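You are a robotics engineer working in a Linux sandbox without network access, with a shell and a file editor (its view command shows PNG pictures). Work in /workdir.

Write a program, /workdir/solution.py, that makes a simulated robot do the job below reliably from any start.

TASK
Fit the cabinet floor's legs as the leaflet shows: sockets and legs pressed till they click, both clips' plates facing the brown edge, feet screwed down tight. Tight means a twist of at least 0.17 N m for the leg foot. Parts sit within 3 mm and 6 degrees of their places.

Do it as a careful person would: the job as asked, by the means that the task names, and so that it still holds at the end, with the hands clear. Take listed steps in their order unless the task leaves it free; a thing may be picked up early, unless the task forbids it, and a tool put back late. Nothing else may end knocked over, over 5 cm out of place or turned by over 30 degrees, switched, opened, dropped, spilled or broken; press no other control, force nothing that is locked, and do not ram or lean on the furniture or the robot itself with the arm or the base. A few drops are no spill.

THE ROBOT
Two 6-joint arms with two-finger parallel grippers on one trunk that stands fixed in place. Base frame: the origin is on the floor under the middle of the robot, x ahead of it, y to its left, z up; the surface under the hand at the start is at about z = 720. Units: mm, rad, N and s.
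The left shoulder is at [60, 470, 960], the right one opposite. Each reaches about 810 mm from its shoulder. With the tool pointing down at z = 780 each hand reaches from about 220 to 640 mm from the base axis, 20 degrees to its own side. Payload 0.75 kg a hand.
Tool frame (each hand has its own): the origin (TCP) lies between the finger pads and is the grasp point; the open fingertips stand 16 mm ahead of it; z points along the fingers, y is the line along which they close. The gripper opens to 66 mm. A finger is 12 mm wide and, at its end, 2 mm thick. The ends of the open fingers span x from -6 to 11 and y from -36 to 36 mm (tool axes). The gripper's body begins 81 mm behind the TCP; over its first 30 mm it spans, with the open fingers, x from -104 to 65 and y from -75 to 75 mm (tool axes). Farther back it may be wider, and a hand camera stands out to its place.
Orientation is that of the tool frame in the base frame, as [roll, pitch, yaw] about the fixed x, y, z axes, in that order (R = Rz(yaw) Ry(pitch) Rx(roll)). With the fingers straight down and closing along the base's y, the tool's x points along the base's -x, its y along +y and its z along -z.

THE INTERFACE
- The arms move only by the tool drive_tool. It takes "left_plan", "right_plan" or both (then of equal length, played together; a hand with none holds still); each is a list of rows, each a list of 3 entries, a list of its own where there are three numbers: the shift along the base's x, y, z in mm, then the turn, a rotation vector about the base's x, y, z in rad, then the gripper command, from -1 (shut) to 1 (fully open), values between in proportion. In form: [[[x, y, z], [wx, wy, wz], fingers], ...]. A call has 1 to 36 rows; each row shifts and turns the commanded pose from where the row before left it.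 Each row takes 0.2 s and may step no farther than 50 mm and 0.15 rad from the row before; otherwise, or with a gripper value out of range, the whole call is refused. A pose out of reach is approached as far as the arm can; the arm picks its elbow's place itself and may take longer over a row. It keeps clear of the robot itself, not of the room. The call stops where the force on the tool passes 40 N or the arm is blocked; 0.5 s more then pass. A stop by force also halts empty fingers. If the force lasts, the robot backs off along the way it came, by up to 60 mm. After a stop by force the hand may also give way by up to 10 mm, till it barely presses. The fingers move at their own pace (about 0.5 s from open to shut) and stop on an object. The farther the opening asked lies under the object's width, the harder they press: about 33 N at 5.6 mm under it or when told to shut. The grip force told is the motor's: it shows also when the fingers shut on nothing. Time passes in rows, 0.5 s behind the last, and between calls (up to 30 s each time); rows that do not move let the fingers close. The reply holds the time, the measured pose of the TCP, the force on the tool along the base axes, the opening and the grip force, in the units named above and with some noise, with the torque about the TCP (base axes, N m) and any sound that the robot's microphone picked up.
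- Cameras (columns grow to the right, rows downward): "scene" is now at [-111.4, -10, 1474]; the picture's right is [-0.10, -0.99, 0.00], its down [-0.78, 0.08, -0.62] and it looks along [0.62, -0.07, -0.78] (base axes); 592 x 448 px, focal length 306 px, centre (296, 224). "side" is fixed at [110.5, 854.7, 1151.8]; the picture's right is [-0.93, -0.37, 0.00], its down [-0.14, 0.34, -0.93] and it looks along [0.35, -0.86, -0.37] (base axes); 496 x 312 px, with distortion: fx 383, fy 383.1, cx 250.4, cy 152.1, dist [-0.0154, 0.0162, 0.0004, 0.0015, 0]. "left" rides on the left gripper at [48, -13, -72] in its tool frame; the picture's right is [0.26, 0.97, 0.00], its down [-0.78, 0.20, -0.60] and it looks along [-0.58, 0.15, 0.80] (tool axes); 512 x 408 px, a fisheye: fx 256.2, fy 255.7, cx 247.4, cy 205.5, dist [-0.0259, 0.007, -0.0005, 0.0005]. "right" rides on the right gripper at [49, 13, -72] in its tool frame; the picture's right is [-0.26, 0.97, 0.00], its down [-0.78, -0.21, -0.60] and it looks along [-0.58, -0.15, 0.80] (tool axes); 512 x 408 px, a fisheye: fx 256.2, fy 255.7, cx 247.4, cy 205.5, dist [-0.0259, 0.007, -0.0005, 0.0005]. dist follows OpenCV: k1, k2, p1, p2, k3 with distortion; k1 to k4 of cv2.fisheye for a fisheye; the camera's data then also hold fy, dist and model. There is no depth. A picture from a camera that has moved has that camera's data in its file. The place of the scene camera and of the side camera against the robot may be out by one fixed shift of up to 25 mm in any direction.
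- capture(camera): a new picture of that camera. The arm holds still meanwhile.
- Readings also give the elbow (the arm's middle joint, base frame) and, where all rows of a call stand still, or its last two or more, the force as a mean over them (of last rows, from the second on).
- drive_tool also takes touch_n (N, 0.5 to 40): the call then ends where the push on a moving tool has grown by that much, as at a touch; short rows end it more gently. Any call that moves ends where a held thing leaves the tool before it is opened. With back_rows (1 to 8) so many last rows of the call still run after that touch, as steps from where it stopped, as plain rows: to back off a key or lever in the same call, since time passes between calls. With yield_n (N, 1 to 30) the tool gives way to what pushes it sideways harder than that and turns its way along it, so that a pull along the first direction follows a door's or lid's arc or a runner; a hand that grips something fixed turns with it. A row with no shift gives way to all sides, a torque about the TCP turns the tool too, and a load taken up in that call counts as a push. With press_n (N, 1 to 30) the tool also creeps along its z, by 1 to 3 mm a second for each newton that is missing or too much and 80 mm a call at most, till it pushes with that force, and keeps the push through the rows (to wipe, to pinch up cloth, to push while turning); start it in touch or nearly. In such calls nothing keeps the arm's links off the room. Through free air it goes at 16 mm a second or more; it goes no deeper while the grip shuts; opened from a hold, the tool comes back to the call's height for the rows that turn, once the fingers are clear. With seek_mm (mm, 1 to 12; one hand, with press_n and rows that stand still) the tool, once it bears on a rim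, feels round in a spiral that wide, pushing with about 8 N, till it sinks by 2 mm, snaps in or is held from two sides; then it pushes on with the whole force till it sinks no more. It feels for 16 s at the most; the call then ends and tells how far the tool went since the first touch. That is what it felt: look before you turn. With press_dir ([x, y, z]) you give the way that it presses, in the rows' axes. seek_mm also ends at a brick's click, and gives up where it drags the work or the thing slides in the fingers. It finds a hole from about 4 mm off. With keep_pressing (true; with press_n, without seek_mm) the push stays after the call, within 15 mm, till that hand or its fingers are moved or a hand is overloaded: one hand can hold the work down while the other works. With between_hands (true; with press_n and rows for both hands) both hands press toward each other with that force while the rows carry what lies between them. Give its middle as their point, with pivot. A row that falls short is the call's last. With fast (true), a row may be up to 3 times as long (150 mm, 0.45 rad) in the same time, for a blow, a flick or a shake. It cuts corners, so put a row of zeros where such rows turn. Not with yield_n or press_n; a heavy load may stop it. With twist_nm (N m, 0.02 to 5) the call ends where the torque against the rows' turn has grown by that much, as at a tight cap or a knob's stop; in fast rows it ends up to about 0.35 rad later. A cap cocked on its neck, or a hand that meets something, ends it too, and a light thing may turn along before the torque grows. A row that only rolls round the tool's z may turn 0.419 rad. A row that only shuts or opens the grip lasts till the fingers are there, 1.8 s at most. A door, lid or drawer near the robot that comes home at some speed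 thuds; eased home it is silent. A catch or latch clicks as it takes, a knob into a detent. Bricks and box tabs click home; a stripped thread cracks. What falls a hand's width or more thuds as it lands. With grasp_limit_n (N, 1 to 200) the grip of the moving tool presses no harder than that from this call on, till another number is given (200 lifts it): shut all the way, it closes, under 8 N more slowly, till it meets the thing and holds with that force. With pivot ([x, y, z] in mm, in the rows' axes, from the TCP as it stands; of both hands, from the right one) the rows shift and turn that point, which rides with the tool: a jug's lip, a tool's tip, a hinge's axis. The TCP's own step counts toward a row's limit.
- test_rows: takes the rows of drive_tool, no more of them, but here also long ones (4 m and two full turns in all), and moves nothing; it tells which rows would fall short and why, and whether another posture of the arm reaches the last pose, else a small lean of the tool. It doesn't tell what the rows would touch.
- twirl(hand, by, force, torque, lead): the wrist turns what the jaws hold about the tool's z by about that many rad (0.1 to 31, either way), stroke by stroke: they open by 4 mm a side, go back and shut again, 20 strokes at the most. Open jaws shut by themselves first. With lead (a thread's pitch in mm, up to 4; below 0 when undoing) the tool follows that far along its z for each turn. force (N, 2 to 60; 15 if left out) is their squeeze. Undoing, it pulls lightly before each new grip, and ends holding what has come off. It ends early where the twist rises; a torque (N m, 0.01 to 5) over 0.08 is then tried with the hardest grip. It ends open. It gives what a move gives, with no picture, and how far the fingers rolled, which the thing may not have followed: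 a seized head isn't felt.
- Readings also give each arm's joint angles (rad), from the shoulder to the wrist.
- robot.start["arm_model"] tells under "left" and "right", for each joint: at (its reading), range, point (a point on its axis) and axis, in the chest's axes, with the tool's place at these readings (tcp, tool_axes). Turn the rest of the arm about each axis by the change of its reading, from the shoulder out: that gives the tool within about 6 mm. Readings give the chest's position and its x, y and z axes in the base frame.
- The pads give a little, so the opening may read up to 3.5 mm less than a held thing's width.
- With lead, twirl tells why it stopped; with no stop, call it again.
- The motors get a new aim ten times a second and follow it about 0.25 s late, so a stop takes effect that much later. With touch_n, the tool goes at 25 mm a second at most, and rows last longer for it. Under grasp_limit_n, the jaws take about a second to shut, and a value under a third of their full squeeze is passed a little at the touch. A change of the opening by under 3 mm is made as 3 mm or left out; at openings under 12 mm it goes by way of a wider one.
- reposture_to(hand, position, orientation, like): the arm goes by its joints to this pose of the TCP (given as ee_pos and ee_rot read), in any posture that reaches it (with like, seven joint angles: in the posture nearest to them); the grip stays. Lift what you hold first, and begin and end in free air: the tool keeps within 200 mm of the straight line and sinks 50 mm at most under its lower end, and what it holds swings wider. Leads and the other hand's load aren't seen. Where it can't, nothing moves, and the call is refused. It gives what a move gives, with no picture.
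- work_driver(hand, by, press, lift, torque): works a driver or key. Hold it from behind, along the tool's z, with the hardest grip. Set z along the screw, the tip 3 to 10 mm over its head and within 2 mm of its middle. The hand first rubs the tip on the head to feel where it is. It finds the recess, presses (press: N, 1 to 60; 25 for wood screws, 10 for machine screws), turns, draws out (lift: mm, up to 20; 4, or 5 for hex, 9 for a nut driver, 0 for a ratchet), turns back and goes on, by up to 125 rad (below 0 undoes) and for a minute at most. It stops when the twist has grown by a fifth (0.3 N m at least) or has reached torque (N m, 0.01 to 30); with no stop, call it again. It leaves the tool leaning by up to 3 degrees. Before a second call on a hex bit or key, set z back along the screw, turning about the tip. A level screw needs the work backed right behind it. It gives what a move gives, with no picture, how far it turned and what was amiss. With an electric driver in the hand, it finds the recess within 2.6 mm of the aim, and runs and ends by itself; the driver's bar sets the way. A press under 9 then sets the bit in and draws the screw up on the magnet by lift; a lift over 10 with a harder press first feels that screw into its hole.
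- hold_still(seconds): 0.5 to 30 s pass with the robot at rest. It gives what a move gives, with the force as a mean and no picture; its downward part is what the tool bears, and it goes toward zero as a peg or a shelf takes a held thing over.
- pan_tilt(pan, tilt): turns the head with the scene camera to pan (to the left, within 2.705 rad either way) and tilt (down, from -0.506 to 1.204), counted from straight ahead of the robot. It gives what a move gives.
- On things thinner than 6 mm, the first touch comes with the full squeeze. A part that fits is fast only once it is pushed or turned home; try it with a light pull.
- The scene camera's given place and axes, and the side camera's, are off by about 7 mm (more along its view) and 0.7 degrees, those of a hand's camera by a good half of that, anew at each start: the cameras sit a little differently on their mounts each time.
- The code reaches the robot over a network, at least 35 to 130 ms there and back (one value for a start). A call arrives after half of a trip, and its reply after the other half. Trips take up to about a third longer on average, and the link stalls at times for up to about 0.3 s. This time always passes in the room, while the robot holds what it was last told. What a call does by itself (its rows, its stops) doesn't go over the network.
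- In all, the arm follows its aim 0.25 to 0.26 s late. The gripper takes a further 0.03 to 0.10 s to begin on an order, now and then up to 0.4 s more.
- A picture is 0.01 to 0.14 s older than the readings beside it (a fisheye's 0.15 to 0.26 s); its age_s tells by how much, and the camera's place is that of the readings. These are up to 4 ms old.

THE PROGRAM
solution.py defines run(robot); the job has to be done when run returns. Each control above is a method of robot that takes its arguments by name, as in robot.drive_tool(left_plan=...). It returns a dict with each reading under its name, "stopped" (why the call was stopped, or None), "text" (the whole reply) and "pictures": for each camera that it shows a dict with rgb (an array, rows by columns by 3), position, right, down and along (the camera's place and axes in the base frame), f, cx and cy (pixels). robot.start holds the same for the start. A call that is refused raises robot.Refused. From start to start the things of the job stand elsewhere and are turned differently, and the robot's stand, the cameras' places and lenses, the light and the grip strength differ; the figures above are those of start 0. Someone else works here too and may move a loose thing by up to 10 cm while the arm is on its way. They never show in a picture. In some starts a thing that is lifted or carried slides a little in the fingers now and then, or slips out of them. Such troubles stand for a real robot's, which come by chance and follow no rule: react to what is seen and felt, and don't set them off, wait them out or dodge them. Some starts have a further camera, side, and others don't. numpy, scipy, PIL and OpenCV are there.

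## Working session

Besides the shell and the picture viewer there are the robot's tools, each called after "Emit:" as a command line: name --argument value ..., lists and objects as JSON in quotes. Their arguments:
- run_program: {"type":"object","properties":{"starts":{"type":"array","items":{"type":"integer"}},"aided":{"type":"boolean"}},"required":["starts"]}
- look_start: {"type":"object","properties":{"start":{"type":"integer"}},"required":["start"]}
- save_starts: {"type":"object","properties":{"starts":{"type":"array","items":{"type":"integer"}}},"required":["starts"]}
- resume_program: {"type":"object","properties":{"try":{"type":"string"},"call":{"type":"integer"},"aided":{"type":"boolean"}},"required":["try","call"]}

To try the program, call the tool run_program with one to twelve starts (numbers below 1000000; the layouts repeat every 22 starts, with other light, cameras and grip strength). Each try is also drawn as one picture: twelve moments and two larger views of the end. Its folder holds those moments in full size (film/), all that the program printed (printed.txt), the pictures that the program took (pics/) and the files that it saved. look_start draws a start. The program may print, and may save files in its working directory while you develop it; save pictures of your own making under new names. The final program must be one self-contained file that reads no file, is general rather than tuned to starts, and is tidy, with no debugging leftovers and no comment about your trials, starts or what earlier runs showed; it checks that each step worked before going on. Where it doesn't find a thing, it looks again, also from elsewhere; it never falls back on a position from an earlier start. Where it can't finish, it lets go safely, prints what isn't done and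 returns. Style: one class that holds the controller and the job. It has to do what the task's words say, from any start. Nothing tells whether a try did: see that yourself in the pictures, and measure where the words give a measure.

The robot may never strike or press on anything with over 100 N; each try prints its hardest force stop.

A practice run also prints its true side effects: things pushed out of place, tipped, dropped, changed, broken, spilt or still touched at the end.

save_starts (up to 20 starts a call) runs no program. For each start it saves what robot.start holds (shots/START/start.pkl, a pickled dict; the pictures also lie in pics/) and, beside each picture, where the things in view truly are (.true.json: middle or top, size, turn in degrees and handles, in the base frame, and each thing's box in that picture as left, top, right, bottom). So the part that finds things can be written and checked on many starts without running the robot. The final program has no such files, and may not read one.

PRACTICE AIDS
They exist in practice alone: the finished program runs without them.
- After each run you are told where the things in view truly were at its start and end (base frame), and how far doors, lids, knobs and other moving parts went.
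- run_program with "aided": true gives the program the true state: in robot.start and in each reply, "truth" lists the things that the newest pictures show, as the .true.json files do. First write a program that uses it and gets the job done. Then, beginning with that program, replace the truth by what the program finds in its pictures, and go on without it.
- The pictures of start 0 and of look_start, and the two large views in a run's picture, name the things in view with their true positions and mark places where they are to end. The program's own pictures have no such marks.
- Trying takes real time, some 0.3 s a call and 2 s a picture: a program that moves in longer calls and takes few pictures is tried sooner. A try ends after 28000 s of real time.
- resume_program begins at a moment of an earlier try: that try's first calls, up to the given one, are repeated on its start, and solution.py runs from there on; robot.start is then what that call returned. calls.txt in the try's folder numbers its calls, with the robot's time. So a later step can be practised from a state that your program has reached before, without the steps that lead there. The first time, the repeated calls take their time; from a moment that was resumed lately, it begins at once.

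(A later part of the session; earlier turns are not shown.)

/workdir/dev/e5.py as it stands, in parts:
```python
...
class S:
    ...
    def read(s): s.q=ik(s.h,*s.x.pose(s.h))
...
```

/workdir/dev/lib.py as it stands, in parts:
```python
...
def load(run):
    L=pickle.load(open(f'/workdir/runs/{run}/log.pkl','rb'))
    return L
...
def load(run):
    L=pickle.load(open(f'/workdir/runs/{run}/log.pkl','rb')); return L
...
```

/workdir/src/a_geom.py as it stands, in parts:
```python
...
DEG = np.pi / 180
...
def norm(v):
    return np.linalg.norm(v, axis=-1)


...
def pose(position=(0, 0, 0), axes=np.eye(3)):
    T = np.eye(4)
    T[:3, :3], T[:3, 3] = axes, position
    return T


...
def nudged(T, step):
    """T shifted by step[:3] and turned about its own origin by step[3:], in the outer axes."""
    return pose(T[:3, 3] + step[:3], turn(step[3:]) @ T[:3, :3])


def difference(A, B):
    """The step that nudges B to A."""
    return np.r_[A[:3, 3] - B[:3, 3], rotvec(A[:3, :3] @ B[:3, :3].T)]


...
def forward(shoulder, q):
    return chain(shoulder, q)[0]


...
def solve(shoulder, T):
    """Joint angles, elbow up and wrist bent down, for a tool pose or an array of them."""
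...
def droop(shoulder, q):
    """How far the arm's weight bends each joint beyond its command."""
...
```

```bash
cd /workdir && cat > dev/j1.py <<'E'
PARTS='a'
exec(open('/workdir/dev/lib.py').read())
def track(run,h):
    L=load(run); s=L[0][2]; sh=np.round(np.add(s['arm_model'][h]['point'][1],s['chest position']))
    P=lambda o:pose(o[h+'_ee_pos'],Rotation.from_euler('xyz',o[h+'_ee_rot']).as_matrix())
    C=P(s); out=[]
    for i,(n,k,o) in enumerate(L):
        if n!='drive_tool' or h+'_plan' not in k: continue
        path=[solve(sh,C)]
        for r in k[h+'_plan']: C=nudged(C,np.r_[r[0],r[1]]); path.append(solve(sh,C))
        out.append(Record(i=i,c=solve(sh,C),q=solve(sh,P(o)),j=np.array(o[h+'_joint angles'])[[0,1,3,4,5,6]],path=np.array(path),stop=o['stopped'],F=np.array(o[h+'_ft_force']),sh=sh,M=np.array(o[h+'_wrist_torque'])))
        if o['stopped']: C=P(o)
    return out
if __name__=='__main__':
    R=track(sys.argv[1],sys.argv[2]); a,b=int(sys.argv[3]),int(sys.argv[4])
    for p,r in zip(R,R[1:]):
        if a<=r.i<=b: print(r.i,len(r.path)-1,'dc',(r.c-p.c)/DEG,'dq',(r.q-p.q)/DEG,'e',(r.c-r.q+droop(r.sh,r.q))/DEG)
E
python3 dev/j1.py 017_start1 right 86 98; python3 dev/j1.py 017_start1 left 268 277;  python3 dev/j1.py 017_start1 left 284 293; python3 dev/j1.py 017_start1 right 386 396; cat dev/e5.py | head -50
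```

```text
86 18 dc [ -9.39  16.51 -35.06 -73.7   51.8   86.36] dq [ -9.09  13.68 -33.94 -76.99  50.78  89.81] e [-0.05  2.95 -2.62  0.31  1.33 -0.43]
87 5 dc [ 0.48  2.13  0.97 -0.46 -2.44  0.5 ] dq [ 0.34  1.73  1.15 -0.34 -2.88  0.52] e [ 0.08  3.36 -2.8   0.19  1.77 -0.45]
89 2 dc [-0.5   0.68 -1.07  0.01 -0.01  0.13] dq [-0.11  0.94 -0.51 -0.09  0.19  0.1 ] e [-0.32  3.1  -3.36  0.3   1.57 -0.41]
90 2 dc [-0.12 -1.78  1.08  0.2  -0.38  0.11] dq [-0.03 -0.26  0.58 -0.02 -0.62 -0.37] e [-0.4   1.58 -2.86  0.52  1.81  0.07]
91 2 dc [-0.09 -0.03 -1.07  0.13  0.78  0.42] dq [-0.46  0.04 -0.94  0.1   1.    0.73] e [-0.04  1.51 -3.    0.55  1.59 -0.24]
92 2 dc [ 0.66 -0.1   1.22 -0.   -1.05 -0.53] dq [ 0.47 -0.09  0.72  0.13 -1.14 -0.22] e [ 0.15  1.5  -2.49  0.41  1.68 -0.55]
93 2 dc [-0.38  0.02 -0.83 -0.18  0.91 -0.08] dq [ 0.07 -0.05  0.04 -0.34  0.74 -0.04] e [-0.3   1.56 -3.35  0.56  1.84 -0.59]
94 2 dc [-0.17  1.42 -0.34  0.44 -0.57 -0.03] dq [-0.34 -0.06  0.24  0.34 -1.27  0.02] e [-0.12  3.05 -3.93  0.67  2.54 -0.64]
95 2 dc [ 0.45  0.15 -0.49 -0.32  1.44 -0.05] dq [ 0.12  0.13 -0.97 -0.08  2.14 -0.29] e [ 0.21  3.07 -3.45  0.42  1.83 -0.4 ]
96 2 dc [ 0.05  0.21  1.24 -0.04 -1.78  0.57] dq [ 0.1   0.27  0.44  0.02 -1.51 -0.01] e [ 0.17  3.02 -2.65  0.37  1.56  0.19]
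97 2 dc [-0.28  0.19  0.14 -0.1  -0.09  0.45] dq [ 0.1   0.05  0.5  -0.43 -0.59 -0.35] e [-0.21  3.16 -3.01  0.69  2.06  0.99]
98 2 dc [-0.15  0.41 -1.04  0.5   0.68  0.9 ] dq [-0.11  0.33 -0.77  0.47  0.74 -0.  ] e [-0.25  3.24 -3.27  0.72  2.    1.9 ]
268 3 dc [ 0.71 -0.32 -1.56 -1.35  1.26 -1.37] dq [ 0.65 -0.24 -0.77 -1.68  1.08 -0.35] e [ 0.04  0.19 -0.89  0.25  0.66 -0.91]
270 2 dc [ 0.    1.97 -0.27  0.6  -0.92 -0.52] dq [-0.04  0.54 -0.44  0.48 -0.61 -1.02] e [ 0.08  1.62 -0.72  0.37  0.35 -0.4 ]
271 2 dc [ 0.04  0.08  0.84 -0.26  0.45  0.73] dq [ 0.03 -0.02  0.55  0.1  -0.08  0.56] e [ 0.1   1.72 -0.43  0.01  0.87 -0.23]
272 2 dc [ 0.    0.07 -0.98 -0.19  0.15 -0.28] dq [-0.01  0.28 -0.9  -0.05  0.77 -0.35] e [ 0.11  1.52 -0.5  -0.13  0.25 -0.16]
273 2 dc [-0.   -1.56  1.23 -0.12 -1.05  0.53] dq [-0.03 -0.13  0.61 -0.1  -0.86  0.48] e [ 0.14  0.08  0.11 -0.15  0.07 -0.12]
274 2 dc [ 0.07 -0.07 -0.68 -0.01  0.63 -0.41] dq [ 0.01 -0.1  -0.06 -0.23  0.33  0.07] e [ 0.2   0.11 -0.51  0.06  0.36 -0.6 ]
275 2 dc [ 0.05 -0.    0.    0.19 -0.5  -0.25] dq [ 0.04 -0.28  0.04  0.1  -0.96 -0.58] e [ 0.21  0.39 -0.55  0.15  0.82 -0.26]
276 2 dc [-0.01  1.71 -0.05  0.12  1.25  0.54] dq [ 0.22  0.39 -0.09  0.14  1.28  0.65] e [-0.01  1.71 -0.51  0.14  0.78 -0.38]
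277 2 dc [-0.26  0.25  0.63 -0.02 -1.17 -0.63] dq [-0.    0.36  0.13 -0.04 -0.57 -0.98] e [-0.27  1.59 -0.02  0.16  0.18 -0.03]
284 3 dc [ 0.58 -1.15  0.66  1.25 -1.44 -2.92] dq [ 0.43 -0.99  0.35  0.97 -0.84 -2.34] e [ 0.34  0.23 -0.01  0.36  0.1  -0.4 ]
286 2 dc [-0.33  1.66  0.61 -0.   -1.15 -0.47] dq [-0.05  0.08  0.71  0.38 -1.2  -0.95] e [ 0.06  1.8  -0.12 -0.01  0.15  0.08]
287 2 dc [-0.    0.18 -0.69 -0.6   0.01  0.71] dq [-0.02  0.21 -0.05 -0.61 -0.13  0.72] e [ 0.08  1.77 -0.76 -0.    0.29  0.08]
288 2 dc [ 0.    0.   -0.    0.4   0.43 -0.48] dq [ 0.01  0.05 -0.01  0.01  0.12 -0.  ] e [ 0.07  1.72 -0.75  0.39  0.59 -0.39]
289 2 dc [ 0.   -1.39  0.04  0.19 -0.01 -0.23] dq [-0.01  0.01 -0.12  0.46  0.39 -0.47] e [ 0.08  0.32 -0.59  0.12  0.19 -0.15]
290 2 dc [ 0.   -0.08  0.63 -0.46 -0.76  0.48] dq [-0.01 -0.05  0.18  0.01 -0.94 -0.  ] e [ 0.09  0.29 -0.14 -0.35  0.37  0.34]
291 2 dc [-0.   -0.   -0.63 -0.26  0.98  0.23] dq [-0.01 -0.05  0.02 -0.05  1.04  0.01] e [ 0.1   0.34 -0.8  -0.56  0.31  0.56]
292 2 dc [-0.   -0.01 -0.08 -0.23 -0.86  0.25] dq [ 0.02  0.02 -0.16 -0.82 -0.84  0.79] e [ 0.08  0.32 -0.72  0.03  0.29  0.02]
293 2 dc [ 0.    1.69  0.63  0.89  0.01 -0.9 ] dq [-0.01  0.09  0.18  0.7  -0.19 -0.67] e [ 0.09  1.91 -0.28  0.23  0.49 -0.22]
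387 5 dc [  1.19  -2.3   -2.18 -10.89  -4.68  10.54] dq [  0.97  -0.4   -1.49 -10.24  -3.93  10.16] e [ 0.46 -0.25 -0.3   1.17 -1.61 -1.06]
389 4 dc [ -2.43   4.33   3.43  17.81   9.95 -18.09] dq [ -2.26   2.42   2.65  16.72   9.23 -16.96] e [ 0.28  1.65  0.45  2.25 -0.89 -2.19]
390 2 dc [ 0.39  0.55  0.13  0.64  0.02 -0.78] dq [ 0.37  0.57  0.24  1.3  -0.04 -1.46] e [ 0.31  1.63  0.34  1.59 -0.83 -1.52]
391 2 dc [-0.54 -0.01 -0.63 -0.9  -0.02  0.92] dq [-0.4   0.11  0.   -0.87  0.05  0.64] e [ 0.17  1.51 -0.29  1.57 -0.9  -1.25]
392 2 dc [ 0.42 -1.42 -0.03  0.43  0.01 -0.05] dq [ 0.1   0.06 -0.16 -0.34  0.12  0.54] e [ 0.49  0.03 -0.15  2.34 -1.01 -1.83]
393 2 dc [ 0.05 -0.2   0.63  0.58 -0.34 -0.78] dq [ 0.09 -0.06  0.23  1.4  -0.08 -1.3 ] e [ 0.45 -0.11  0.25  1.51 -1.27 -1.31]
394 2 dc [-0.28 -0.16 -0.62 -1.09 -0.07  1.04] dq [-0.01 -0.05  0.04 -0.55 -0.04  0.51] e [ 0.18 -0.21 -0.42  0.98 -1.29 -0.79]
395 2 dc [-0.   -0.09 -0.19 -0.32 -0.    0.28] dq [-0.04 -0.03 -0.11 -0.74  0.    0.45] e [ 0.22 -0.27 -0.5   1.4  -1.3  -0.95]
396 2 dc [ 0.    1.65 -0.19  0.85  0.48 -0.73] dq [ 0.01 -0.01 -0.08  0.71  0.07 -0.46] e [ 0.21  1.39 -0.6   1.54 -0.89 -1.22]
PLAY=np.radians([0.13,0.72,0.30,0.18,0.36,0.28])
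def sag(h,q):
    p,R,O,A=fk(h,q,True); hd=np.array([np.cos(q[0]),np.sin(q[0]),0])
    e,w,t=(O[2]-O[1])@hd,(O[3]-O[1])@hd,(O[3]+R[:,2]*85-O[1])@hd
    g1=9.81e-3*(0.8*e/2+0.7*(e+w)/2+0.8*t); g2=9.81e-3*(0.7*(w-e)/2+0.8*(t-e))
    return np.array([0,g1/370,g2/420,0,0,0])
class S:
    def __init__(s,x,h): s.x=x; s.h=h; s.lag=np.zeros(6); s.read()
    def read(s): s.q=ik(s.h,*s.x.pose(s.h))
    def follow(s,path,still=1,eps=np.radians(.04)):
        h=s.h; lag=s.lag.copy(); c0=s.q-sag(h,s.q)+lag; p0,R0=fk(h,c0); prev=s.q.copy(); rows=[]; q0=s.q
        for q in path:
            d=q-prev; m=np.abs(d)>eps; lag=np.where(m,np.sign(d)*PLAY,lag); prev=np.where(m,q,prev)
            c=prev-sag(h,q)+lag; p,R=fk(h,c); rows.append([(p-p0).tolist(),lg(R@R0.T).tolist(),s.x.g[h]]); p0,R0=p,R
        rows+=[[[0,0,0],[0,0,0],s.x.g[h]]]*still
        for i in range(0,len(rows),36): o=s.x.call('drive_tool',**{h+'_plan':rows[i:i+36]})
        s.read(); raw=c-(s.q-sag(h,s.q))
        moved=(np.abs(s.q-q0)>np.radians(.25))&(np.sign(s.q-q0)==np.sign(lag))
        s.lag=np.where(moved,lag,np.clip(raw,-PLAY,PLAY)); return o
    def go(s,p,R,its=1,tag='',still=1):
        qt=ik(s.h,p,R); p0,R0=fk(s.h,s.q); out=[]
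        n=int(max(1,np.ceil(np.linalg.norm(p-p0)/22),np.ceil(np.abs(qt-s.q).max()/.06),np.ceil(np.linalg.norm(lg(R@R0.T))/.08)))
        path=[s.q+(qt-s.q)*k/n for k in range(1,n+1)]
        for i in range(its):
            s.follow(path,still); path=[qt]; out.append((s.x.pose(s.h)[0]-p,np.degrees(s.q-qt)))
        return out
def run(robot):
    x=X(robot); rng=np.random.default_rng(3); res=[]
    fl=np.array([t for t in robot.start['truth'] if t['name']=='cabinet floor'][0]['centre'])
    try:
        A={h:S(x,h) for h in ('left','right')}
        A['right'].go(np.array([300,-450,1000.]),DOWN)
        for h,sg in (('left',1),('right',-1)):
            a=A[h]; P=np.array([fl[0]-60,fl[1]+sg*110,815.]); R=Rz(-sg*.3)@DOWN
            a.go(P+[0,0,80],R); a.go(P,R)
            for g in (1,.5,0,-.5,-1,1):
                x.g[h]=g; x.call('drive_tool',**{h+'_plan':[[[0,0,0],[0,0,0],g]]*4}); x.cap(h)
            a.read()
            if h=='left':
                for k in range(10): res.append(a.go(P+[30,30,30]+rng.uniform(-1,1,3)*(30 if k%2 else 6),R,its=4,still=k//5))
            a.go(np.array([300,450*sg,1000.]),DOWN)
        # right camera looks at left gripper
        for P,R in (([380,120,900],DOWN),):
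            A['right'].go(np.array([380,-130,960.]),Rz(np.pi/2)@Ry(-.75)@DOWN)
            for yaw in (0,-.8,-1.57,-2.3,.8):
                A['left'].go(np.array(P,float),Rz(yaw)@R); x.call('hold_still',seconds=.5); x.cap('right'); x.cap('side')
    finally:
        pickle.dump(res,open('rec.pkl','wb')); x.save()
```

```bash
cd /workdir && cat dev/e4.py; cat dev/fr3.py; ls runs; grep -l "" runs/00[4-7]*/rec.pkl runs/00[4-7]*/log.pkl 2>/dev/null
```

```text
def run(robot):
    x=X(robot); h='left'; rec=[]
    fl=[t for t in robot.start['truth'] if t['name']=='cabinet floor'][0]['centre']
    def jgo(c,n=1,still=2,tag=''):
        c0=ik(h,*x.cmd[h]); rows=[]; p0,R0=x.cmd[h]
        for k in range(1,n+1):
            p,R=fk(h,c0+(c-c0)*k/n); rows.append([(p-p0).tolist(),lg(R@R0.T).tolist(),x.g[h]]); p0,R0=p,R
        o=x.call('drive_tool',left_plan=rows+[[[0,0,0],[0,0,0],x.g[h]]]*still); x.cmd[h]=(p0,R0)
        rec.append((tag,c,ik(h,*x.pose(h)),o[h+'_ft_force'],o[h+'_wrist_torque'],o['stopped'],o['time_s'])); return o
    try:
        x.go('right',[300,-450,1000],DOWN,frm='cmd')
        P0=np.array([fl[0]-20,fl[1]+150,830.]); R0=Rz(-0.6)@DOWN
        o=x.call('reposture_to',hand=h,position=P0.tolist(),orientation=Rot.from_matrix(R0).as_euler('xyz').tolist()); x.cmd[h]=(P0,R0); say(o['text']); say(x.pose(h)[0]-P0)
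        x.g[h]=-1; q0=ik(h,P0,R0); jgo(q0)
        for j in range(6):
            for a in (1,2,3,2.5,2,1.5,1,.5,0,-1,-2,-1.5,-1,-.5,0):
                jgo(q0+np.eye(6)[j]*np.radians(a),tag=f'j{j}')
        for j in (1,):
            jgo(q0+np.eye(6)[j]*np.radians(3),tag='creep')
            for i in range(4): jgo(q0+np.eye(6)[j]*np.radians(3),still=10,tag='creep')
        P1=np.array([P0[0],P0[1],757.]); q1=ik(h,P1,R0); jgo(ik(h,P1+[0,0,25],R0),n=4); x.cap(h); jgo(q1,n=4,tag='touch'); x.cap(h)
        K=np.array([43,265,227,10,37,10.4])
        p,R,O,A=fk(h,q1,True); J=np.array([np.r_[np.cross(A[j],p+R[:,2]*16-O[j])/1000,A[j]] for j in range(6)]).T
        hd=np.array([np.cos(q1[0]),np.sin(q1[0]),0]); sd=np.array([-hd[1],hd[0],0])
        for f in ((0,0,5,0),(0,0,10,0),(0,0,15,0),(0,0,20,0),(0,0,25,0),(4,0,25,0),(8,0,25,0),(0,0,25,0),(-4,0,25,0),(-8,0,25,0),(0,0,25,0),(0,1,25,0),(0,2,25,0),(0,0,25,0),(0,-1,25,0),(0,-2,25,0),(0,0,25,0),(0,0,15,0),(0,0,5,0)):
            W=np.r_[hd*f[0]+sd*f[1]-np.array([0,0,f[2]]),0,0,0]; jgo(q1+J.T@W/K,n=2,tag=f'f{f}')
            if f[2]==25 and (f[0] in(8,-8) or f[1] in (2,-2)) : x.cap(h)
        jgo(q0,n=5)
    finally:
        pickle.dump(rec,open('rec.pkl','wb')); x.save()
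exec(open('/workdir/dev/xbase.py').read())
for run in ('005_start0','005_start4'):
    rec=pickle.load(open(f'/workdir/runs/{run}/rec.pkl','rb')); L=pickle.load(open(f'/workdir/runs/{run}/log.pkl','rb'))
    D=[o for n,k,o in L if n=='drive_tool' and 'left_plan' in k]; print(len(D),len(rec))
    for j in range(6):
        print(j,'q-c',np.array([np.degrees(joints(o,'left')-x[1])[j] for x,o in zip(rec,D) if x[0]==f'j{j}']))
    e=np.array([fk('left',joints(o,'left'))[0]-o['left_ee_pos'] for o in D]); print('fk-ee',e.mean(0),e.std(0))
    print('still joints while j5 moves'); 
    print(np.array([np.r_[np.degrees(joints(o,'left')-x[1])[:5],np.array(o['left_ee_pos'])-fk('left',rec[0][1])[0]] for x,o in zip(rec,D) if x[0]=='j5'])[:7])
    # stiffness after the stop: regress torque on (c-q)
    k=[i for i,x in enumerate(rec) if x[5]][0]; A=[];T=[]
    for x,o in list(zip(rec,D))[k+2:-3]:
        q=joints(o,'left'); p,R,O,Ax=fk('left',q,True); J=np.array([np.r_[np.cross(Ax[j],p-O[j])/1000,Ax[j]] for j in range(6)]).T
        A.append(x[1]-q); T.append(-J.T@np.r_[x[3],x[4]])
    A=np.array(A);T=np.array(T)
    print('K',[round(1/np.polyfit(T[:,j],A[:,j],1)[0]) for j in range(5)],[round(np.corrcoef(T[:,j],A[:,j])[0,1],2) for j in range(5)])
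002_start0
003_start0
003_start2
003_start4
004_start0
005_start0
005_start4
006_start0
006_start2
006_start4
006_start8
007_start0
008_start0
009_start0
010_start0
011_start0
012_start0
013_start0
014_start0
015_start0
016_start1
016_start10
016_start11
016_start12
016_start13
016_start14
016_start3
016_start5
016_start6
016_start7
016_start8
016_start9
017_start1
runs/005_start0/rec.pkl
runs/005_start4/rec.pkl
runs/006_start0/rec.pkl
runs/006_start2/rec.pkl
runs/006_start4/rec.pkl
runs/006_start8/rec.pkl
runs/007_start0/rec.pkl
runs/004_start0/log.pkl
runs/005_start0/log.pkl
runs/005_start4/log.pkl
runs/006_start0/log.pkl
runs/006_start2/log.pkl
runs/006_start4/log.pkl
runs/006_start8/log.pkl
runs/007_start0/log.pkl
```

```bash
cd /workdir && sed -n '/^def run/,$p' runs/006_start0/solution.py | head -30; cat > dev/j2.py <<'E'
exec(open('/workdir/dev/j1.py').read().split("if __name__")[0])
R=track('006_start0','left')
for p,r in list(zip(R,R[1:]))[2:62]: print(r.i,len(r.path)-1,'dc',(r.c-p.c)/DEG,'e',(r.c-r.q+droop(r.sh,r.q))/DEG)
E
python3 dev/j2.py
```

```text
def run(robot):
    x=X(robot); rng=np.random.default_rng(3); res=[]
    fl=np.array([t for t in robot.start['truth'] if t['name']=='cabinet floor'][0]['centre'])
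    try:
        A={h:S(x,h) for h in ('left','right')}
        A['right'].go(np.array([300,-450,1000.]),DOWN)
        for h,sg in (('left',1),('right',-1)):
            a=A[h]; P=np.array([fl[0]-60,fl[1]+sg*110,815.]); R=Rz(-sg*.3)@DOWN
            a.go(P+[0,0,80],R); a.go(P,R)
            for g in (1,.5,0,-.5,-1,1):
                x.g[h]=g; x.call('drive_tool',**{h+'_plan':[[[0,0,0],[0,0,0],g]]*4}); x.cap(h)
            a.read()
            if h=='left':
                for k in range(10): res.append(a.go(P+[30,30,30]+rng.uniform(-1,1,3)*(30 if k%2 else 6),R,its=4,still=k//5))
            a.go(np.array([300,450*sg,1000.]),DOWN)
        # right camera looks at left gripper
        for P,R in (([380,120,900],DOWN),):
            A['right'].go(np.array([380,-130,960.]),Rz(np.pi/2)@Ry(-.75)@DOWN)
            for yaw in (0,-.8,-1.57,-2.3,.8):
                A['left'].go(np.array(P,float),Rz(yaw)@R); x.call('hold_still',seconds=.5); x.cap('right'); x.cap('side')
    finally:
        pickle.dump(res,open('rec.pkl','wb')); x.save()
6 4 dc [0. 0. 0. 0. 0. 0.] e [-0.17  2.13 -1.06  0.39  0.33 -0.08]
8 4 dc [0. 0. 0. 0. 0. 0.] e [-0.17  2.14 -1.47  0.37  0.85 -0.07]
10 4 dc [0. 0. 0. 0. 0. 0.] e [-0.19  2.12 -1.4   0.65  0.63 -0.09]
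12 4 dc [0. 0. 0. 0. 0. 0.] e [-0.18  2.15 -1.45  0.58  0.75 -0.39]
14 4 dc [0. 0. 0. 0. 0. 0.] e [-0.19  2.17 -1.56  0.32  0.88 -0.36]
16 3 dc [ 3.87 -5.06 -1.49  0.56  4.82  3.44] e [-0.13 -0.18 -0.16  0.53  0.06 -0.1 ]
17 1 dc [-0.   -0.81  2.33 -0.54 -2.08  0.25] e [-0.15  0.09  0.46  0.42 -0.36 -0.27]
18 1 dc [ 0.    1.76 -0.06  0.57  1.06 -0.71] e [-0.17  1.85  0.11  0.73  0.24 -0.64]
19 1 dc [-0.    0.23 -0.83  0.02 -0.88  0.72] e [-0.16  2.   -0.89  0.57 -0.08 -0.25]
20 3 dc [ -0.96   6.18 -10.5   -0.43   5.13  -1.36] e [-0.36  2.71 -2.43  0.43  1.52 -0.54]
21 1 dc [-0.    0.65 -1.33  0.45  0.72  0.75] e [-0.34  2.14 -1.31  0.66  0.56 -0.06]
22 1 dc [ 0.27 -2.09  1.89 -0.36 -1.75 -0.66] e [-0.07  0.4  -0.6   0.64  0.34 -0.62]
23 1 dc [ 0.04 -0.24  0.02  0.55  1.26  0.02] e [ 0.01  0.19 -0.43  0.53  0.24 -0.19]
24 3 dc [ 1.1  -5.27  8.52 -0.81 -4.81  1.97] e [-0.06  0.28 -0.1   0.54  0.08 -0.17]
25 1 dc [-0.31  1.66  0.05  0.69  1.45 -1.02] e [-0.34  1.93 -0.51  0.64  0.62 -0.36]
26 1 dc [-0.    0.13 -0.9  -0.56 -0.95  0.89] e [-0.28  2.04 -1.21  0.39  0.39 -0.02]
27 1 dc [ 0.    0.14 -0.12  0.42  1.22 -0.74] e [-0.29  2.1  -1.1   0.54  0.84 -0.29]
28 2 dc [-2.02 -4.28  6.48 -0.56 -3.94 -1.74] e [-0.21  0.44 -0.01  0.24 -0.21 -0.35]
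29 1 dc [ 0.38 -0.18  0.48  0.44 -0.25 -0.06] e [-0.12  0.54 -0.37  0.62  0.19 -0.35]
30 1 dc [-0.43  1.58 -1.03 -0.01  1.15  0.01] e [-0.27  2.1  -1.06  0.43  0.32 -0.22]
31 1 dc [ 0.36  0.07 -0.   -0.33 -1.34  0.55] e [ 0.1   2.2  -1.05  0.38  0.03  0.19]
32 2 dc [ 2.44  2.03 -4.05  0.52  3.21  2.33] e [-0.2   2.62 -2.04  0.65  1.09 -0.03]
33 1 dc [-0.54  0.42 -0.98 -0.37  0.36 -0.77] e [-0.28  2.34 -1.43  0.52  0.49 -0.52]
34 1 dc [ 0.42 -1.78  1.37  0.38 -1.42  0.58] e [ 0.03  0.54 -0.31  0.52  0.   -0.  ]
35 1 dc [ 0.06 -0.31  0.42 -0.63  1.    0.02] e [-0.16  0.58 -0.6   0.65  0.78 -0.41]
36 6 dc [  1.1    8.84 -16.3    0.84   8.     0.79] e [ 0.04  2.64 -2.2   0.7   1.24 -0.2 ]
37 2 dc [ 0.    0.47 -0.61 -0.65  0.24  0.09] e [ 0.03  2.5  -1.91  0.32  0.94 -0.17]
38 2 dc [-0.   -1.67  1.09  0.   -1.12 -0.01] e [-0.04  0.86 -1.4   0.55  0.82 -0.35]
39 2 dc [-0.24 -0.12 -0.84  0.32  1.39 -0.52] e [-0.27  0.69 -1.45  0.71  0.54 -0.31]
40 6 dc [-1.17 -5.74 14.87  0.06 -9.79 -0.79] e [-0.24  0.17 -0.08  0.55 -0.18 -0.41]
41 2 dc [ 0.   -0.45  0.57 -0.37  0.84  0.01] e [-0.25  0.43 -0.38  0.61  0.57 -0.42]
42 2 dc [ 0.    1.74 -0.99  0.61  0.08 -0.  ] e [-0.22  2.25 -1.45  0.66  0.76 -0.28]
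43 2 dc [ 0.28  0.35 -0.41 -0.66  0.15  0.54] e [ 0.01  2.26 -1.28  0.39  0.48  0.14]
44 5 dc [  1.25   6.82 -12.06   0.44   5.07   1.29] e [ 0.04  2.35 -1.6   0.57  0.6   0.28]
45 2 dc [-0.   -1.56  0.78 -0.54 -0.89  0.09] e [ 0.01  0.83 -0.84  0.42  0.37 -0.21]
46 2 dc [ 0.01  0.02 -0.01  0.54  1.28 -1.02] e [ 0.06  0.83 -0.79  0.66  0.53 -0.38]
47 2 dc [ 0.04 -0.01  0.09 -0.44 -1.29  0.92] e [-0.    0.95 -0.91  0.41  0.34 -0.23]
48 5 dc [-1.06 -7.44 12.26  0.33 -4.23 -1.79] e [-0.36  0.34 -0.27  0.6  -0.04 -0.37]
49 2 dc [-0.17 -0.37  0.19 -0.34 -0.18  1.  ] e [-0.37  0.65 -0.7   0.45  0.48 -0.18]
50 2 dc [ 0.01  1.82 -1.16  0.33  1.31 -0.9 ] e [-0.36  2.47 -1.89  0.49  0.89 -0.6 ]
51 2 dc [-0.    0.33 -0.52 -0.49 -1.08  0.67] e [-0.35  2.36 -1.46  0.4   0.17 -0.2 ]
52 6 dc [ -1.17   7.07 -15.93   0.56   9.85  -1.78] e [-0.25  2.7  -2.13  0.61  0.99 -0.63]
53 2 dc [ 0.35  0.16 -0.25 -0.45 -0.89 -0.01] e [ 0.08  2.32 -1.48  0.19  0.29 -0.26]
54 2 dc [ 0.07 -1.91  1.47 -0.05 -0.11  0.94] e [ 0.02  0.47 -0.54  0.5   0.26 -0.01]
55 2 dc [-0.26 -0.32  0.17  0.64  0.72 -0.86] e [-0.21  0.8  -1.24  0.56  1.12 -0.36]
56 24 dc [ 42.13 -72.19  78.07  -0.29  -6.05  25.37] e [-0.2   0.42  1.42  0.82 -1.4  -0.18]
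73 18 dc [-42.2   49.83 -42.55  -0.53  -6.07 -42.26] e [ 0.12  1.97 -0.79  0.11 -0.09  0.12]
77 15 dc [-0.02 -1.75  0.07  0.91 -0.5  45.86] e [-0.18  0.3  -0.03  0.83 -0.56 -0.08]
81 14 dc [-0.69 -0.52  1.78  0.27 -1.17 43.51] e [-0.48 -0.13  1.11  1.05 -1.49 -0.63]
85 14 dc [ 0.55  0.96 -0.06 -0.45 -0.39 41.98] e [-0.    0.66  1.58  0.55 -2.61 -0.25]
89 36 dc [   0.13   -0.02   -1.55   -0.35    2.   -123.25] e [ 0.11  0.61 -0.13  0.15 -0.06 -0.26]
90 17 dc [  0.51  -0.09   0.17  -1.24  -0.29 -53.72] e [ 0.46  0.6  -0.08 -0.87  0.11  0.68]
```

```bash
cd /workdir && cat > dev/j3.py <<'E'
exec(open('/workdir/dev/j1.py').read().split("if __name__")[0])
run='017_start1'
for h,rng in (('right',[(130,139),(146,153),(163,170),(179,184)]),('left',[(246,253),(259,266)])):
    R=track(run,h)
    for a,b in rng:
        P0=None
        for p,r in zip(R,R[1:]):
            if a<=r.i<=b:
                T=forward(r.sh,r.q); P0=T if P0 is None else P0
                print(r.i,len(r.path)-1,'pos',(T-P0)[:3,3],'cmd step',(forward(r.sh,r.c)-forward(r.sh,p.c))[:3,3],'dc',(r.c-p.c)/DEG,'dq',(r.q-p.q)/DEG,'Fz',r.F[2])
        print()
E
python3 dev/j3.py
```

```text
130 2 pos [0. 0. 0.] cmd step [ 0.92 -0.55 -9.09] dc [-0.    1.56 -1.03 -0.33  0.44  0.58] dq [ 0.03 -0.02  0.02 -0.11 -0.08  0.38] Fz -0.7
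131 2 pos [0.2 0.1 0.1] cmd step [ 0.52  0.57 -0.1 ] dc [-0.    0.19 -0.36  0.    0.24 -0.01] dq [-0.01  0.03 -0.07  0.    0.05 -0.01] Fz -0.3
132 2 pos [ 1.7  2.  -0.6] cmd step [ 1.29  1.52 -2.68] dc [-0.    0.43 -0.25 -0.01 -0.5   0.01] dq [ 0.05  0.36 -0.55 -0.09 -0.02  0.1 ] Fz 1.0
133 2 pos [ 2.5  1.7 -2.1] cmd step [-2.45 -5.55 -7.55] dc [-0.26  0.36  0.97  0.16 -0.39 -0.23] dq [-0.09  0.03  0.29 -0.   -0.62 -0.08] Fz 11.8
134 2 pos [ 2.3  1.9 -2.1] cmd step [-3.38  0.18 -5.58] dc [ 0.28  0.6   0.06  0.06 -0.06 -0.  ] dq [ 0.13 -0.01  0.03 -0.3  -0.04  0.19] Fz 11.9
135 5 pos [ 2.5  1.9 -2.1] cmd step [-0.24 -1.28 -0.82] dc [-0.19  0.47 -0.75  0.37  1.21 -0.17] dq [-0.14  0.24 -0.48  0.4   0.6  -0.55] Fz 10.6
136 5 pos [ 1.1  1.2 -3.7] cmd step [3.26 3.24 8.38] dc [-0.   -0.79 -0.32 -0.1  -0.    0.  ] dq [-0.    0.32 -0.27  0.22  0.62 -0.14] Fz 3.1
137 3 pos [ 0.1 -0.8 -3.8] cmd step [-1.48 -2.8  10.52] dc [-0.27 -1.76  1.11  0.57  0.45 -0.2 ] dq [-0.11 -0.28  0.56  0.13 -0.15 -0.  ] Fz -1.7
139 3 pos [-3.1 -2.   0.2] cmd step [-1.69  2.12  7.9 ] dc [ 0.53 -0.94  0.11 -0.67  0.49  0.74] dq [ 0.2  -0.6   0.28 -0.02  0.9   0.7 ] Fz -2.2

146 2 pos [0. 0. 0.] cmd step [ 4.04  7.43 15.26] dc [ 0.28 -1.38 -0.64 -0.21 -0.03  0.01] dq [ 0.15  0.01 -0.02 -0.05 -0.1   0.18] Fz -1.5
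147 2 pos [0.2 0.2 0.3] cmd step [-0.19 -0.78  0.84] dc [ 0.   -0.07 -0.06 -0.12  0.36 -0.21] dq [ 0.01 -0.05  0.03 -0.05 -0.09  0.04] Fz -1.1
148 2 pos [1.2 1.3 0.9] cmd step [ -1.41  -1.86 -14.  ] dc [ 0.    1.63 -0.11 -0.07 -0.52 -0.18] dq [ 0.    0.15 -0.44 -0.02  0.22 -0.39] Fz 0.5
149 2 pos [ 2.   2.  -0.7] cmd step [-3.41 -4.06 -8.03] dc [-0.    0.39  1.02 -0.05 -0.65  0.45] dq [-0.    0.1   0.16 -0.05 -0.68  0.04] Fz 11.7
150 2 pos [ 1.9  2.  -0.7] cmd step [-1.61 -1.8  -6.  ] dc [-0.    0.56  0.24  0.   -0.27  0.17] dq [ 0.11 -0.2   0.4  -0.32 -0.52  0.7 ] Fz 15.3
151 5 pos [ 2.2  2.1 -0.8] cmd step [-0.88 -0.62 -0.81] dc [-0.12  0.6  -1.01  0.49  1.55 -0.66] dq [-0.12  0.47 -0.91  0.34  1.13 -0.51] Fz 12.7
152 5 pos [ 2.2  2.1 -0.8] cmd step [3.26 3.29 8.26] dc [-0.   -0.77 -0.33 -0.09 -0.01  0.  ] dq [-0.07  0.07 -0.14  0.2   0.18 -0.47] Fz 7.5
153 3 pos [ 0.1 -1.7 -2.3] cmd step [ 0.28 -2.8  10.62] dc [-0.46 -1.54  0.65  0.68  0.74 -0.91] dq [-0.33 -0.15  0.62  0.66  0.22 -1.03] Fz -1.4

163 2 pos [0. 0. 0.] cmd step [ 0.65 -2.58 -1.73] dc [-0.12 -0.11  0.6  -0.39 -0.52  0.33] dq [-0.11 -0.06  0.07 -0.41 -0.12  0.4 ] Fz -1.8
164 2 pos [0.  0.3 0.2] cmd step [-0.85  0.95  0.48] dc [ 0.   -0.06  0.01  0.42 -0.01 -0.55] dq [-0.01 -0.04  0.03  0.1  -0.09 -0.18] Fz -1.5
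165 2 pos [-0.7  1.9  0.5] cmd step [ -2.66  -2.4  -14.22] dc [-0.    1.63 -0.06  0.13 -0.27 -0.14] dq [ 0.05  0.02 -0.11  0.38 -0.04 -0.44] Fz 0.9
166 2 pos [-0.1  2.3 -1.7] cmd step [ 0.97 -1.64 -4.91] dc [-0.06  0.51  0.09 -0.45 -0.45  0.54] dq [-0.03  0.2   0.1   0.02 -0.55  0.14] Fz 6.6
167 2 pos [ 0.4  2.7 -1.8] cmd step [-0.26 -1.49 -5.24] dc [-0.    0.59  0.02 -0.27 -0.21  0.16] dq [ 0.08  0.06 -0.09 -0.26 -0.07  0.16] Fz 12.1
168 5 pos [ 0.4  2.4 -1.7] cmd step [-2.    0.33 -0.77] dc [ 0.14  0.38 -0.57  0.18  0.99 -0.04] dq [-0.    0.07 -0.16 -0.05  0.29  0.02] Fz 12.1
169 5 pos [ 0.6  2.5 -1.6] cmd step [3.1  2.86 8.36] dc [-0.02 -0.84 -0.21 -0.09 -0.06 -0.01] dq [ 0.    0.18 -0.37 -0.02  0.45  0.  ] Fz 4.6
170 3 pos [-2.1 -0.8 -3. ] cmd step [-1.49 -3.39 10.65] dc [-0.29 -1.86  1.27  0.51  0.37 -0.51] dq [-0.14 -0.29  0.88  0.35 -0.11 -0.55] Fz -2.0

179 2 pos [0. 0. 0.] cmd step [-0.22  1.05 -0.52] dc [ 0.09  0.    0.12 -0.   -0.39  0.23] dq [ 0.07 -0.01  0.04 -0.   -0.03  0.07] Fz -0.9
180 2 pos [-0.1  0.  -0.2] cmd step [-0.35 -0.4  -0.39] dc [-0.    0.    0.08  0.    0.    0.15] dq [ 0.04  0.    0.04 -0.1  -0.06  0.61] Fz -0.2
181 2 pos [-0.1  0.7 -0.6] cmd step [-0.58  0.13 -2.99] dc [ 0.    0.3   0.08  0.15 -0.33 -0.68] dq [ 0.03  0.01  0.07  0.05 -0.29 -0.1 ] Fz 1.7
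182 2 pos [-0.3 -0.2 -4.2] cmd step [ 1.02 -2.16 -4.93] dc [-0.25  0.55  0.03 -0.01 -0.28 -0.34] dq [-0.05  0.38  0.07 -0.02 -0.23 -1.06] Fz 2.8
183 2 pos [-0.3  0.1 -6.2] cmd step [-0.06 -0.03 -3.77] dc [-0.01  0.45 -0.04  0.02 -0.33  0.93] dq [ 0.01  0.29 -0.11  0.02 -0.12  0.01] Fz 4.8
184 2 pos [-0.4  0.2 -7.6] cmd step [-0.26 -0.26 -2.43] dc [-0.01  0.23  0.1   0.02 -0.29  0.69] dq [-0.03  0.13  0.06  0.12 -0.24 -0.15] Fz 8.4

246 2 pos [0. 0. 0.] cmd step [ 0.68 -2.84 11.17] dc [-0.08 -1.48  0.04 -0.49  0.48  0.31] dq [-0.11 -0.06 -0.07 -0.22  0.08  0.4 ] Fz -1.8
247 2 pos [-0.6  0.2  0.2] cmd step [-3.58  2.84 -2.68] dc [ 0.   -0.03  0.67 -0.08 -0.01 -0.32] dq [-0.01  0.   -0.08 -0.1   0.33  0.01] Fz -1.4
248 2 pos [-0.7 -0.9 -2.2] cmd step [ -1.74   2.08 -13.24] dc [-0.    1.66  0.18  0.27 -1.03 -0.19] dq [-0.2   0.16  0.36  0.36 -1.04 -0.65] Fz 1.2
249 2 pos [-0.6 -0.9 -3.5] cmd step [ 3.7  -1.49 -0.26] dc [ 0.28  0.42 -0.74 -0.38  0.01  0.6 ] dq [ 0.    0.19 -0.04  0.03 -0.12  0.71] Fz 5.6
250 2 pos [ 1.6 -1.8 -3.7] cmd step [ 0.42  1.55 -4.26] dc [ 0.25  0.56 -0.02 -0.19 -0.31 -0.63] dq [ 0.3   0.25 -0.43 -0.68 -0.04 -0.51] Fz 12.9
251 5 pos [ 1.8 -1.7 -3.8] cmd step [-5.14  3.01 -2.95] dc [-0.31  0.26  0.17  0.5   1.12  0.31] dq [-0.1   0.14 -0.25  0.39  0.37  0.01] Fz 11.4
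252 5 pos [ 1.7 -1.9 -3.8] cmd step [ 4.1  -3.16  6.8 ] dc [ 0.04 -0.69 -0.36 -0.03 -0.13  0.04] dq [-0.04  0.09 -0.18  0.02  0.28  0.3 ] Fz 3.5
253 3 pos [-0.8  3.1 -4.4] cmd step [-1.82  4.45 10.11] dc [ 0.23 -2.3   1.88  0.23 -0.56 -0.52] dq [ 0.22 -0.44  0.98  0.21 -0.13 -0.43] Fz -1.6

259 2 pos [0. 0. 0.] cmd step [ 3.45  0.26 -4.27] dc [ 0.24  0.67 -0.14  0.32 -1.   -0.33] dq [ 0.    0.57 -0.4  -0.08 -0.39 -0.23] Fz 0.8
260 2 pos [ 0.   1.7 -1.9] cmd step [-3.92  4.46 -4.61] dc [ 0.05  0.12  0.9   0.22 -0.22 -0.  ] dq [ 0.17  0.03  0.45  0.05 -0.62  0.28] Fz 1.3
261 2 pos [-1.1  3.2 -4.2] cmd step [ 1.14 -2.98  0.13] dc [-0.28  0.39 -0.78  0.23  0.45 -0.34] dq [-0.03  0.28  0.03  0.25  0.22 -0.34] Fz 0.2
262 2 pos [ 0.6  1.9 -5.9] cmd step [ 1.27 -2.03 -2.51] dc [-0.09  0.43 -0.15  0.07 -0.73 -0.1 ] dq [-0.01  0.53 -0.58  0.09  0.09 -1.4 ] Fz 5.4
263 2 pos [ 0.9  2.2 -6.2] cmd step [-4.32  2.87 -6.12] dc [-0.09  0.25  1.09  0.11 -0.95  1.4 ] dq [ 0.03 -0.23  0.57  0.18 -0.97  0.11] Fz 15.3
264 5 pos [ 0.8  2.1 -6.1] cmd step [-0.35  1.59 -0.13] dc [ 0.17  0.15 -0.31 -0.22  0.86  1.27] dq [ 0.07 -0.02  0.01 -0.31 -0.02  0.7 ] Fz 9.5
265 5 pos [ 0.7  1.8 -6. ] cmd step [ 3.69 -3.33  6.85] dc [-0.01 -0.72 -0.32  0.01 -0.13 -0.04] dq [-0.01  0.11 -0.26 -0.14  0.39  0.22] Fz 0.1
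266 3 pos [-3.6  2.1 -3.3] cmd step [-3.14  0.83 10.89] dc [-0.19 -2.05  1.17 -0.    0.28 -0.25] dq [-0.44 -0.78  0.81  0.35  0.08  2.38] Fz -2.4
```

```bash
cd /workdir && cat > dev/j4.py <<'E'
exec(open('/workdir/dev/j1.py').read().split("if __name__")[0])
for run in ('006_start0','006_start2','006_start4','005_start0'):
  for h in ('left','right'):
    R=track(run,h); n=0
    for p,r in zip(R,R[1:]):
        if norm(r.c-p.c)<1e-6 and n<6: n+=1; print(run,h,r.i,len(r.path)-1,'dq',(r.q-p.q)/DEG,'dj',(r.j-p.j)/DEG,'dT',difference(forward(r.sh,r.q),forward(r.sh,p.q))*[1,1,1,57,57,57])
E
python3 dev/j4.py | cut -c1-200 | head -44
```

```text
006_start0 left 4 4 dq [-0.02  0.11 -0.13  0.03  0.18 -0.03] dj [0.   0.   0.06 0.   0.   0.  ] dT [-0.2   0.1  -0.4   0.14  0.07  0.  ]
006_start0 left 6 4 dq [-0.03  0.38 -0.01 -0.21  0.26 -0.01] dj [0.   0.4  0.   0.17 0.29 0.  ] dT [-1.9   0.8  -3.5   0.36  0.54  0.06]
006_start0 left 8 4 dq [-0.   -0.01  0.41  0.02 -0.53 -0.01] dj [ 0.    0.    0.29  0.   -0.63  0.  ] dT [-0.2   0.3  -1.9  -0.09 -0.09  0.  ]
006_start0 left 10 4 dq [ 0.03  0.02 -0.07 -0.28  0.22  0.01] dj [0.   0.   0.   0.23 0.23 0.  ] dT [-0.8  -0.1   0.2  -0.03  0.31  0.12]
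006_start0 left 12 4 dq [-0.01 -0.03  0.05  0.07 -0.12  0.3 ] dj [ 0.   0.   0.   0.   0.  -0.4] dT [ 0.2  -0.1   0.   -0.03 -0.11 -0.34]
006_start0 left 14 4 dq [ 0.01 -0.03  0.12  0.27 -0.13 -0.03] dj [ 0.    0.    0.   -0.34 -0.11  0.11] dT [ 0.7   0.7  -0.3   0.12 -0.22 -0.06]
006_start0 right 59 4 dq [-0.05  0.02  0.05  0.12  0.01 -0.12] dj [0.   0.   0.11 0.   0.   0.  ] dT [-0.3  -0.3  -0.4   0.02  0.13  0.  ]
006_start0 right 61 4 dq [ 0.01  0.02  0.06 -0.06 -0.18  0.04] dj [-0.11  0.    0.    0.   -0.06  0.  ] dT [ 0.2   0.1  -0.4   0.03 -0.11 -0.  ]
006_start0 right 63 4 dq [-0.02  0.03  0.04  0.06 -0.09 -0.06] dj [ 0.    0.    0.06  0.   -0.11  0.  ] dT [ 0.   -0.   -0.4   0.05  0.02  0.  ]
006_start0 right 65 4 dq [ 0.02 -0.01  0.11 -0.06 -0.08  0.06] dj [0. 0. 0. 0. 0. 0.] dT [-0.3  -0.3  -0.4  -0.05 -0.02 -0.  ]
006_start0 right 67 4 dq [ 0.    0.06 -0.04 -0.01  0.11  0.01] dj [0.   0.   0.11 0.   0.   0.  ] dT [-0.2  -0.2  -0.3  -0.09  0.09 -0.  ]
006_start0 right 69 4 dq [-0.03  0.01  0.02  0.   -0.04 -0.03] dj [ 0.    0.06  0.    0.   -0.11  0.  ] dT [ 0.1 -0.2 -0.2 -0.   0.   0. ]
006_start2 left 4 4 dq [ 0.   -0.01  0.07 -0.   -0.07  0.  ] dj [0.   0.   0.11 0.   0.   0.  ] dT [-0.1  0.1 -0.3  0.   0.   0. ]
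006_start2 left 6 4 dq [-0.    0.17 -0.12  0.06  0.11 -0.02] dj [0.   0.06 0.   0.   0.   0.  ] dT [ 0.    0.2  -1.    0.14  0.08  0.  ]
006_start2 left 8 4 dq [ 0.02  0.03  0.24  0.26 -0.34 -0.07] dj [ 0.    0.    0.17 -0.29 -0.4   0.06] dT [ 0.6   0.9  -1.4   0.12 -0.22  0.  ]
006_start2 left 10 4 dq [-0.01 -0.03  0.1   0.   -0.07 -0.01] dj [0.   0.11 0.   0.   0.   0.  ] dT [-0.2  0.1 -0.2 -0.  -0.  -0. ]
006_start2 left 12 4 dq [ 0.02  0.06 -0.08 -0.06  0.12  0.04] dj [0.   0.   0.   0.   0.11 0.  ] dT [-0.1   0.1  -0.2   0.03  0.11  0.  ]
006_start2 left 14 4 dq [-0.03 -0.    0.09 -0.2   0.01  0.05] dj [0.   0.   0.11 0.29 0.11 0.  ] dT [-1.   -0.3  -0.4  -0.07  0.2   0.  ]
006_start2 right 59 4 dq [ 0.05  0.05 -0.02 -0.11  0.03  0.09] dj [0.   0.11 0.   0.   0.   0.  ] dT [-0.1   0.   -0.3  -0.11 -0.03 -0.  ]
006_start2 right 61 4 dq [ 0.02  0.04  0.09 -0.02 -0.31 -0.2 ] dj [ 0.06  0.    0.23 -0.11 -0.29  0.  ] dT [ 0.3   0.4  -0.8   0.1  -0.15  0.23]
006_start2 right 63 4 dq [-0.01 -0.01  0.15 -0.   -0.01 -0.3 ] dj [ 0.    0.    0.    0.   -0.11 -0.29] dT [-0.5  -0.6  -0.6  -0.09  0.09  0.28]
006_start2 right 65 4 dq [ 0.    0.01  0.   -0.   -0.01  0.  ] dj [0.   0.   0.   0.   0.11 0.  ] dT [-0.  -0.  -0.1  0.  -0.  -0. ]
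006_start2 right 67 4 dq [ 0.01  0.01 -0.   -0.    0.12  0.02] dj [0.   0.   0.   0.   0.11 0.  ] dT [-0.4  -0.2  -0.1  -0.09  0.09 -0.  ]
006_start2 right 69 4 dq [ 0.07  0.04  0.02 -0.28 -0.06  0.41] dj [ 0.    0.06  0.06 -0.17 -0.11  0.4 ] dT [ 0.2  -0.2  -0.4  -0.18 -0.18 -0.23]
006_start4 left 4 4 dq [ 0.   -0.02  0.1  -0.   -0.08  0.  ] dj [0.   0.   0.11 0.   0.   0.  ] dT [-0.2  0.2 -0.3  0.   0.  -0. ]
006_start4 left 6 4 dq [ 0.03  0.09 -0.08 -0.03  0.04 -0.19] dj [ 0.    0.    0.    0.   -0.17  0.23] dT [ 0.2  -0.   -0.4   0.02  0.05  0.23]
006_start4 left 8 4 dq [-0.02 -0.02  0.12  0.06 -0.21 -0.05] dj [ 0.    0.    0.11  0.   -0.11  0.  ] dT [ 0.   -0.   -0.4  -0.03 -0.11  0.  ]
006_start4 left 10 4 dq [ 0.02  0.03  0.03 -0.06  0.04  0.06] dj [0.   0.   0.11 0.   0.   0.  ] dT [-0.3   0.3  -0.4   0.03  0.11  0.  ]
006_start4 left 12 4 dq [ 0.01  0.01  0.08 -0.   -0.08  0.01] dj [ 0.    0.06  0.    0.   -0.11  0.  ] dT [-0.1  0.2 -0.4  0.   0.  -0. ]
006_start4 left 14 4 dq [ 0.    0.04  0.02 -0.03 -0.01  0.02] dj [0. 0. 0. 0. 0. 0.] dT [-0.2   0.1  -0.4   0.02  0.05  0.  ]
006_start4 right 59 4 dq [ 0.01  0.1  -0.11 -0.04  0.17  0.02] dj [0. 0. 0. 0. 0. 0.] dT [-0.1  -0.2  -0.4  -0.14  0.07  0.  ]
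006_start4 right 61 4 dq [-0.01  0.05  0.13 -0.   -0.18 -0.01] dj [ 0.    0.    0.11  0.   -0.11  0.  ] dT [-0.1 -0.2 -1.1  0.  -0.   0. ]
006_start4 right 63 4 dq [-0.01 -0.02  0.1  -0.   -0.08 -0.01] dj [0.   0.   0.11 0.   0.   0.  ] dT [-0.1 -0.2 -0.3 -0.   0.   0. ]
006_start4 right 65 4 dq [-0.01  0.06 -0.04  0.07  0.07 -0.04] dj [0. 0. 0. 0. 0. 0.] dT [-0.2  -0.1  -0.4  -0.03  0.11  0.  ]
006_start4 right 67 4 dq [ 0.03  0.01  0.23 -0.51 -0.22  0.12] dj [ 0.    0.11  0.17 -0.4  -0.29  0.11] dT [ 0.7  -1.3  -1.2  -0.31 -0.34  0.11]
006_start4 right 69 4 dq [-0.01  0.08 -0.14 -0.01  0.48  0.1 ] dj [0.  0.  0.  0.  0.4 0. ] dT [-0.6  -0.9   0.   -0.32  0.26 -0.11]
005_start0 left 95 11 dq [-0.01  0.02 -0.03 -0.    0.   -0.01] dj [ 0.    0.   -0.11  0.    0.    0.  ] dT [ 0.  -0.1 -0.1  0.  -0.  -0. ]
005_start0 left 96 11 dq [-0.02  0.02  0.01 -0.   -0.02 -0.01] dj [0.   0.11 0.   0.   0.   0.  ] dT [-0.1 -0.1 -0.2  0.   0.   0. ]
005_start0 left 97 11 dq [ 0.    0.12 -0.19 -0.02  0.18  0.01] dj [0. 0. 0. 0. 0. 0.] dT [-0.   -0.1  -0.2   0.06  0.09 -0.  ]
005_start0 left 98 11 dq [ 0.01  0.    0.03  0.   -0.04  0.01] dj [ 0.    0.   -0.11  0.    0.11  0.  ] dT [ 0.   0.1 -0.2 -0.  -0.   0. ]
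```

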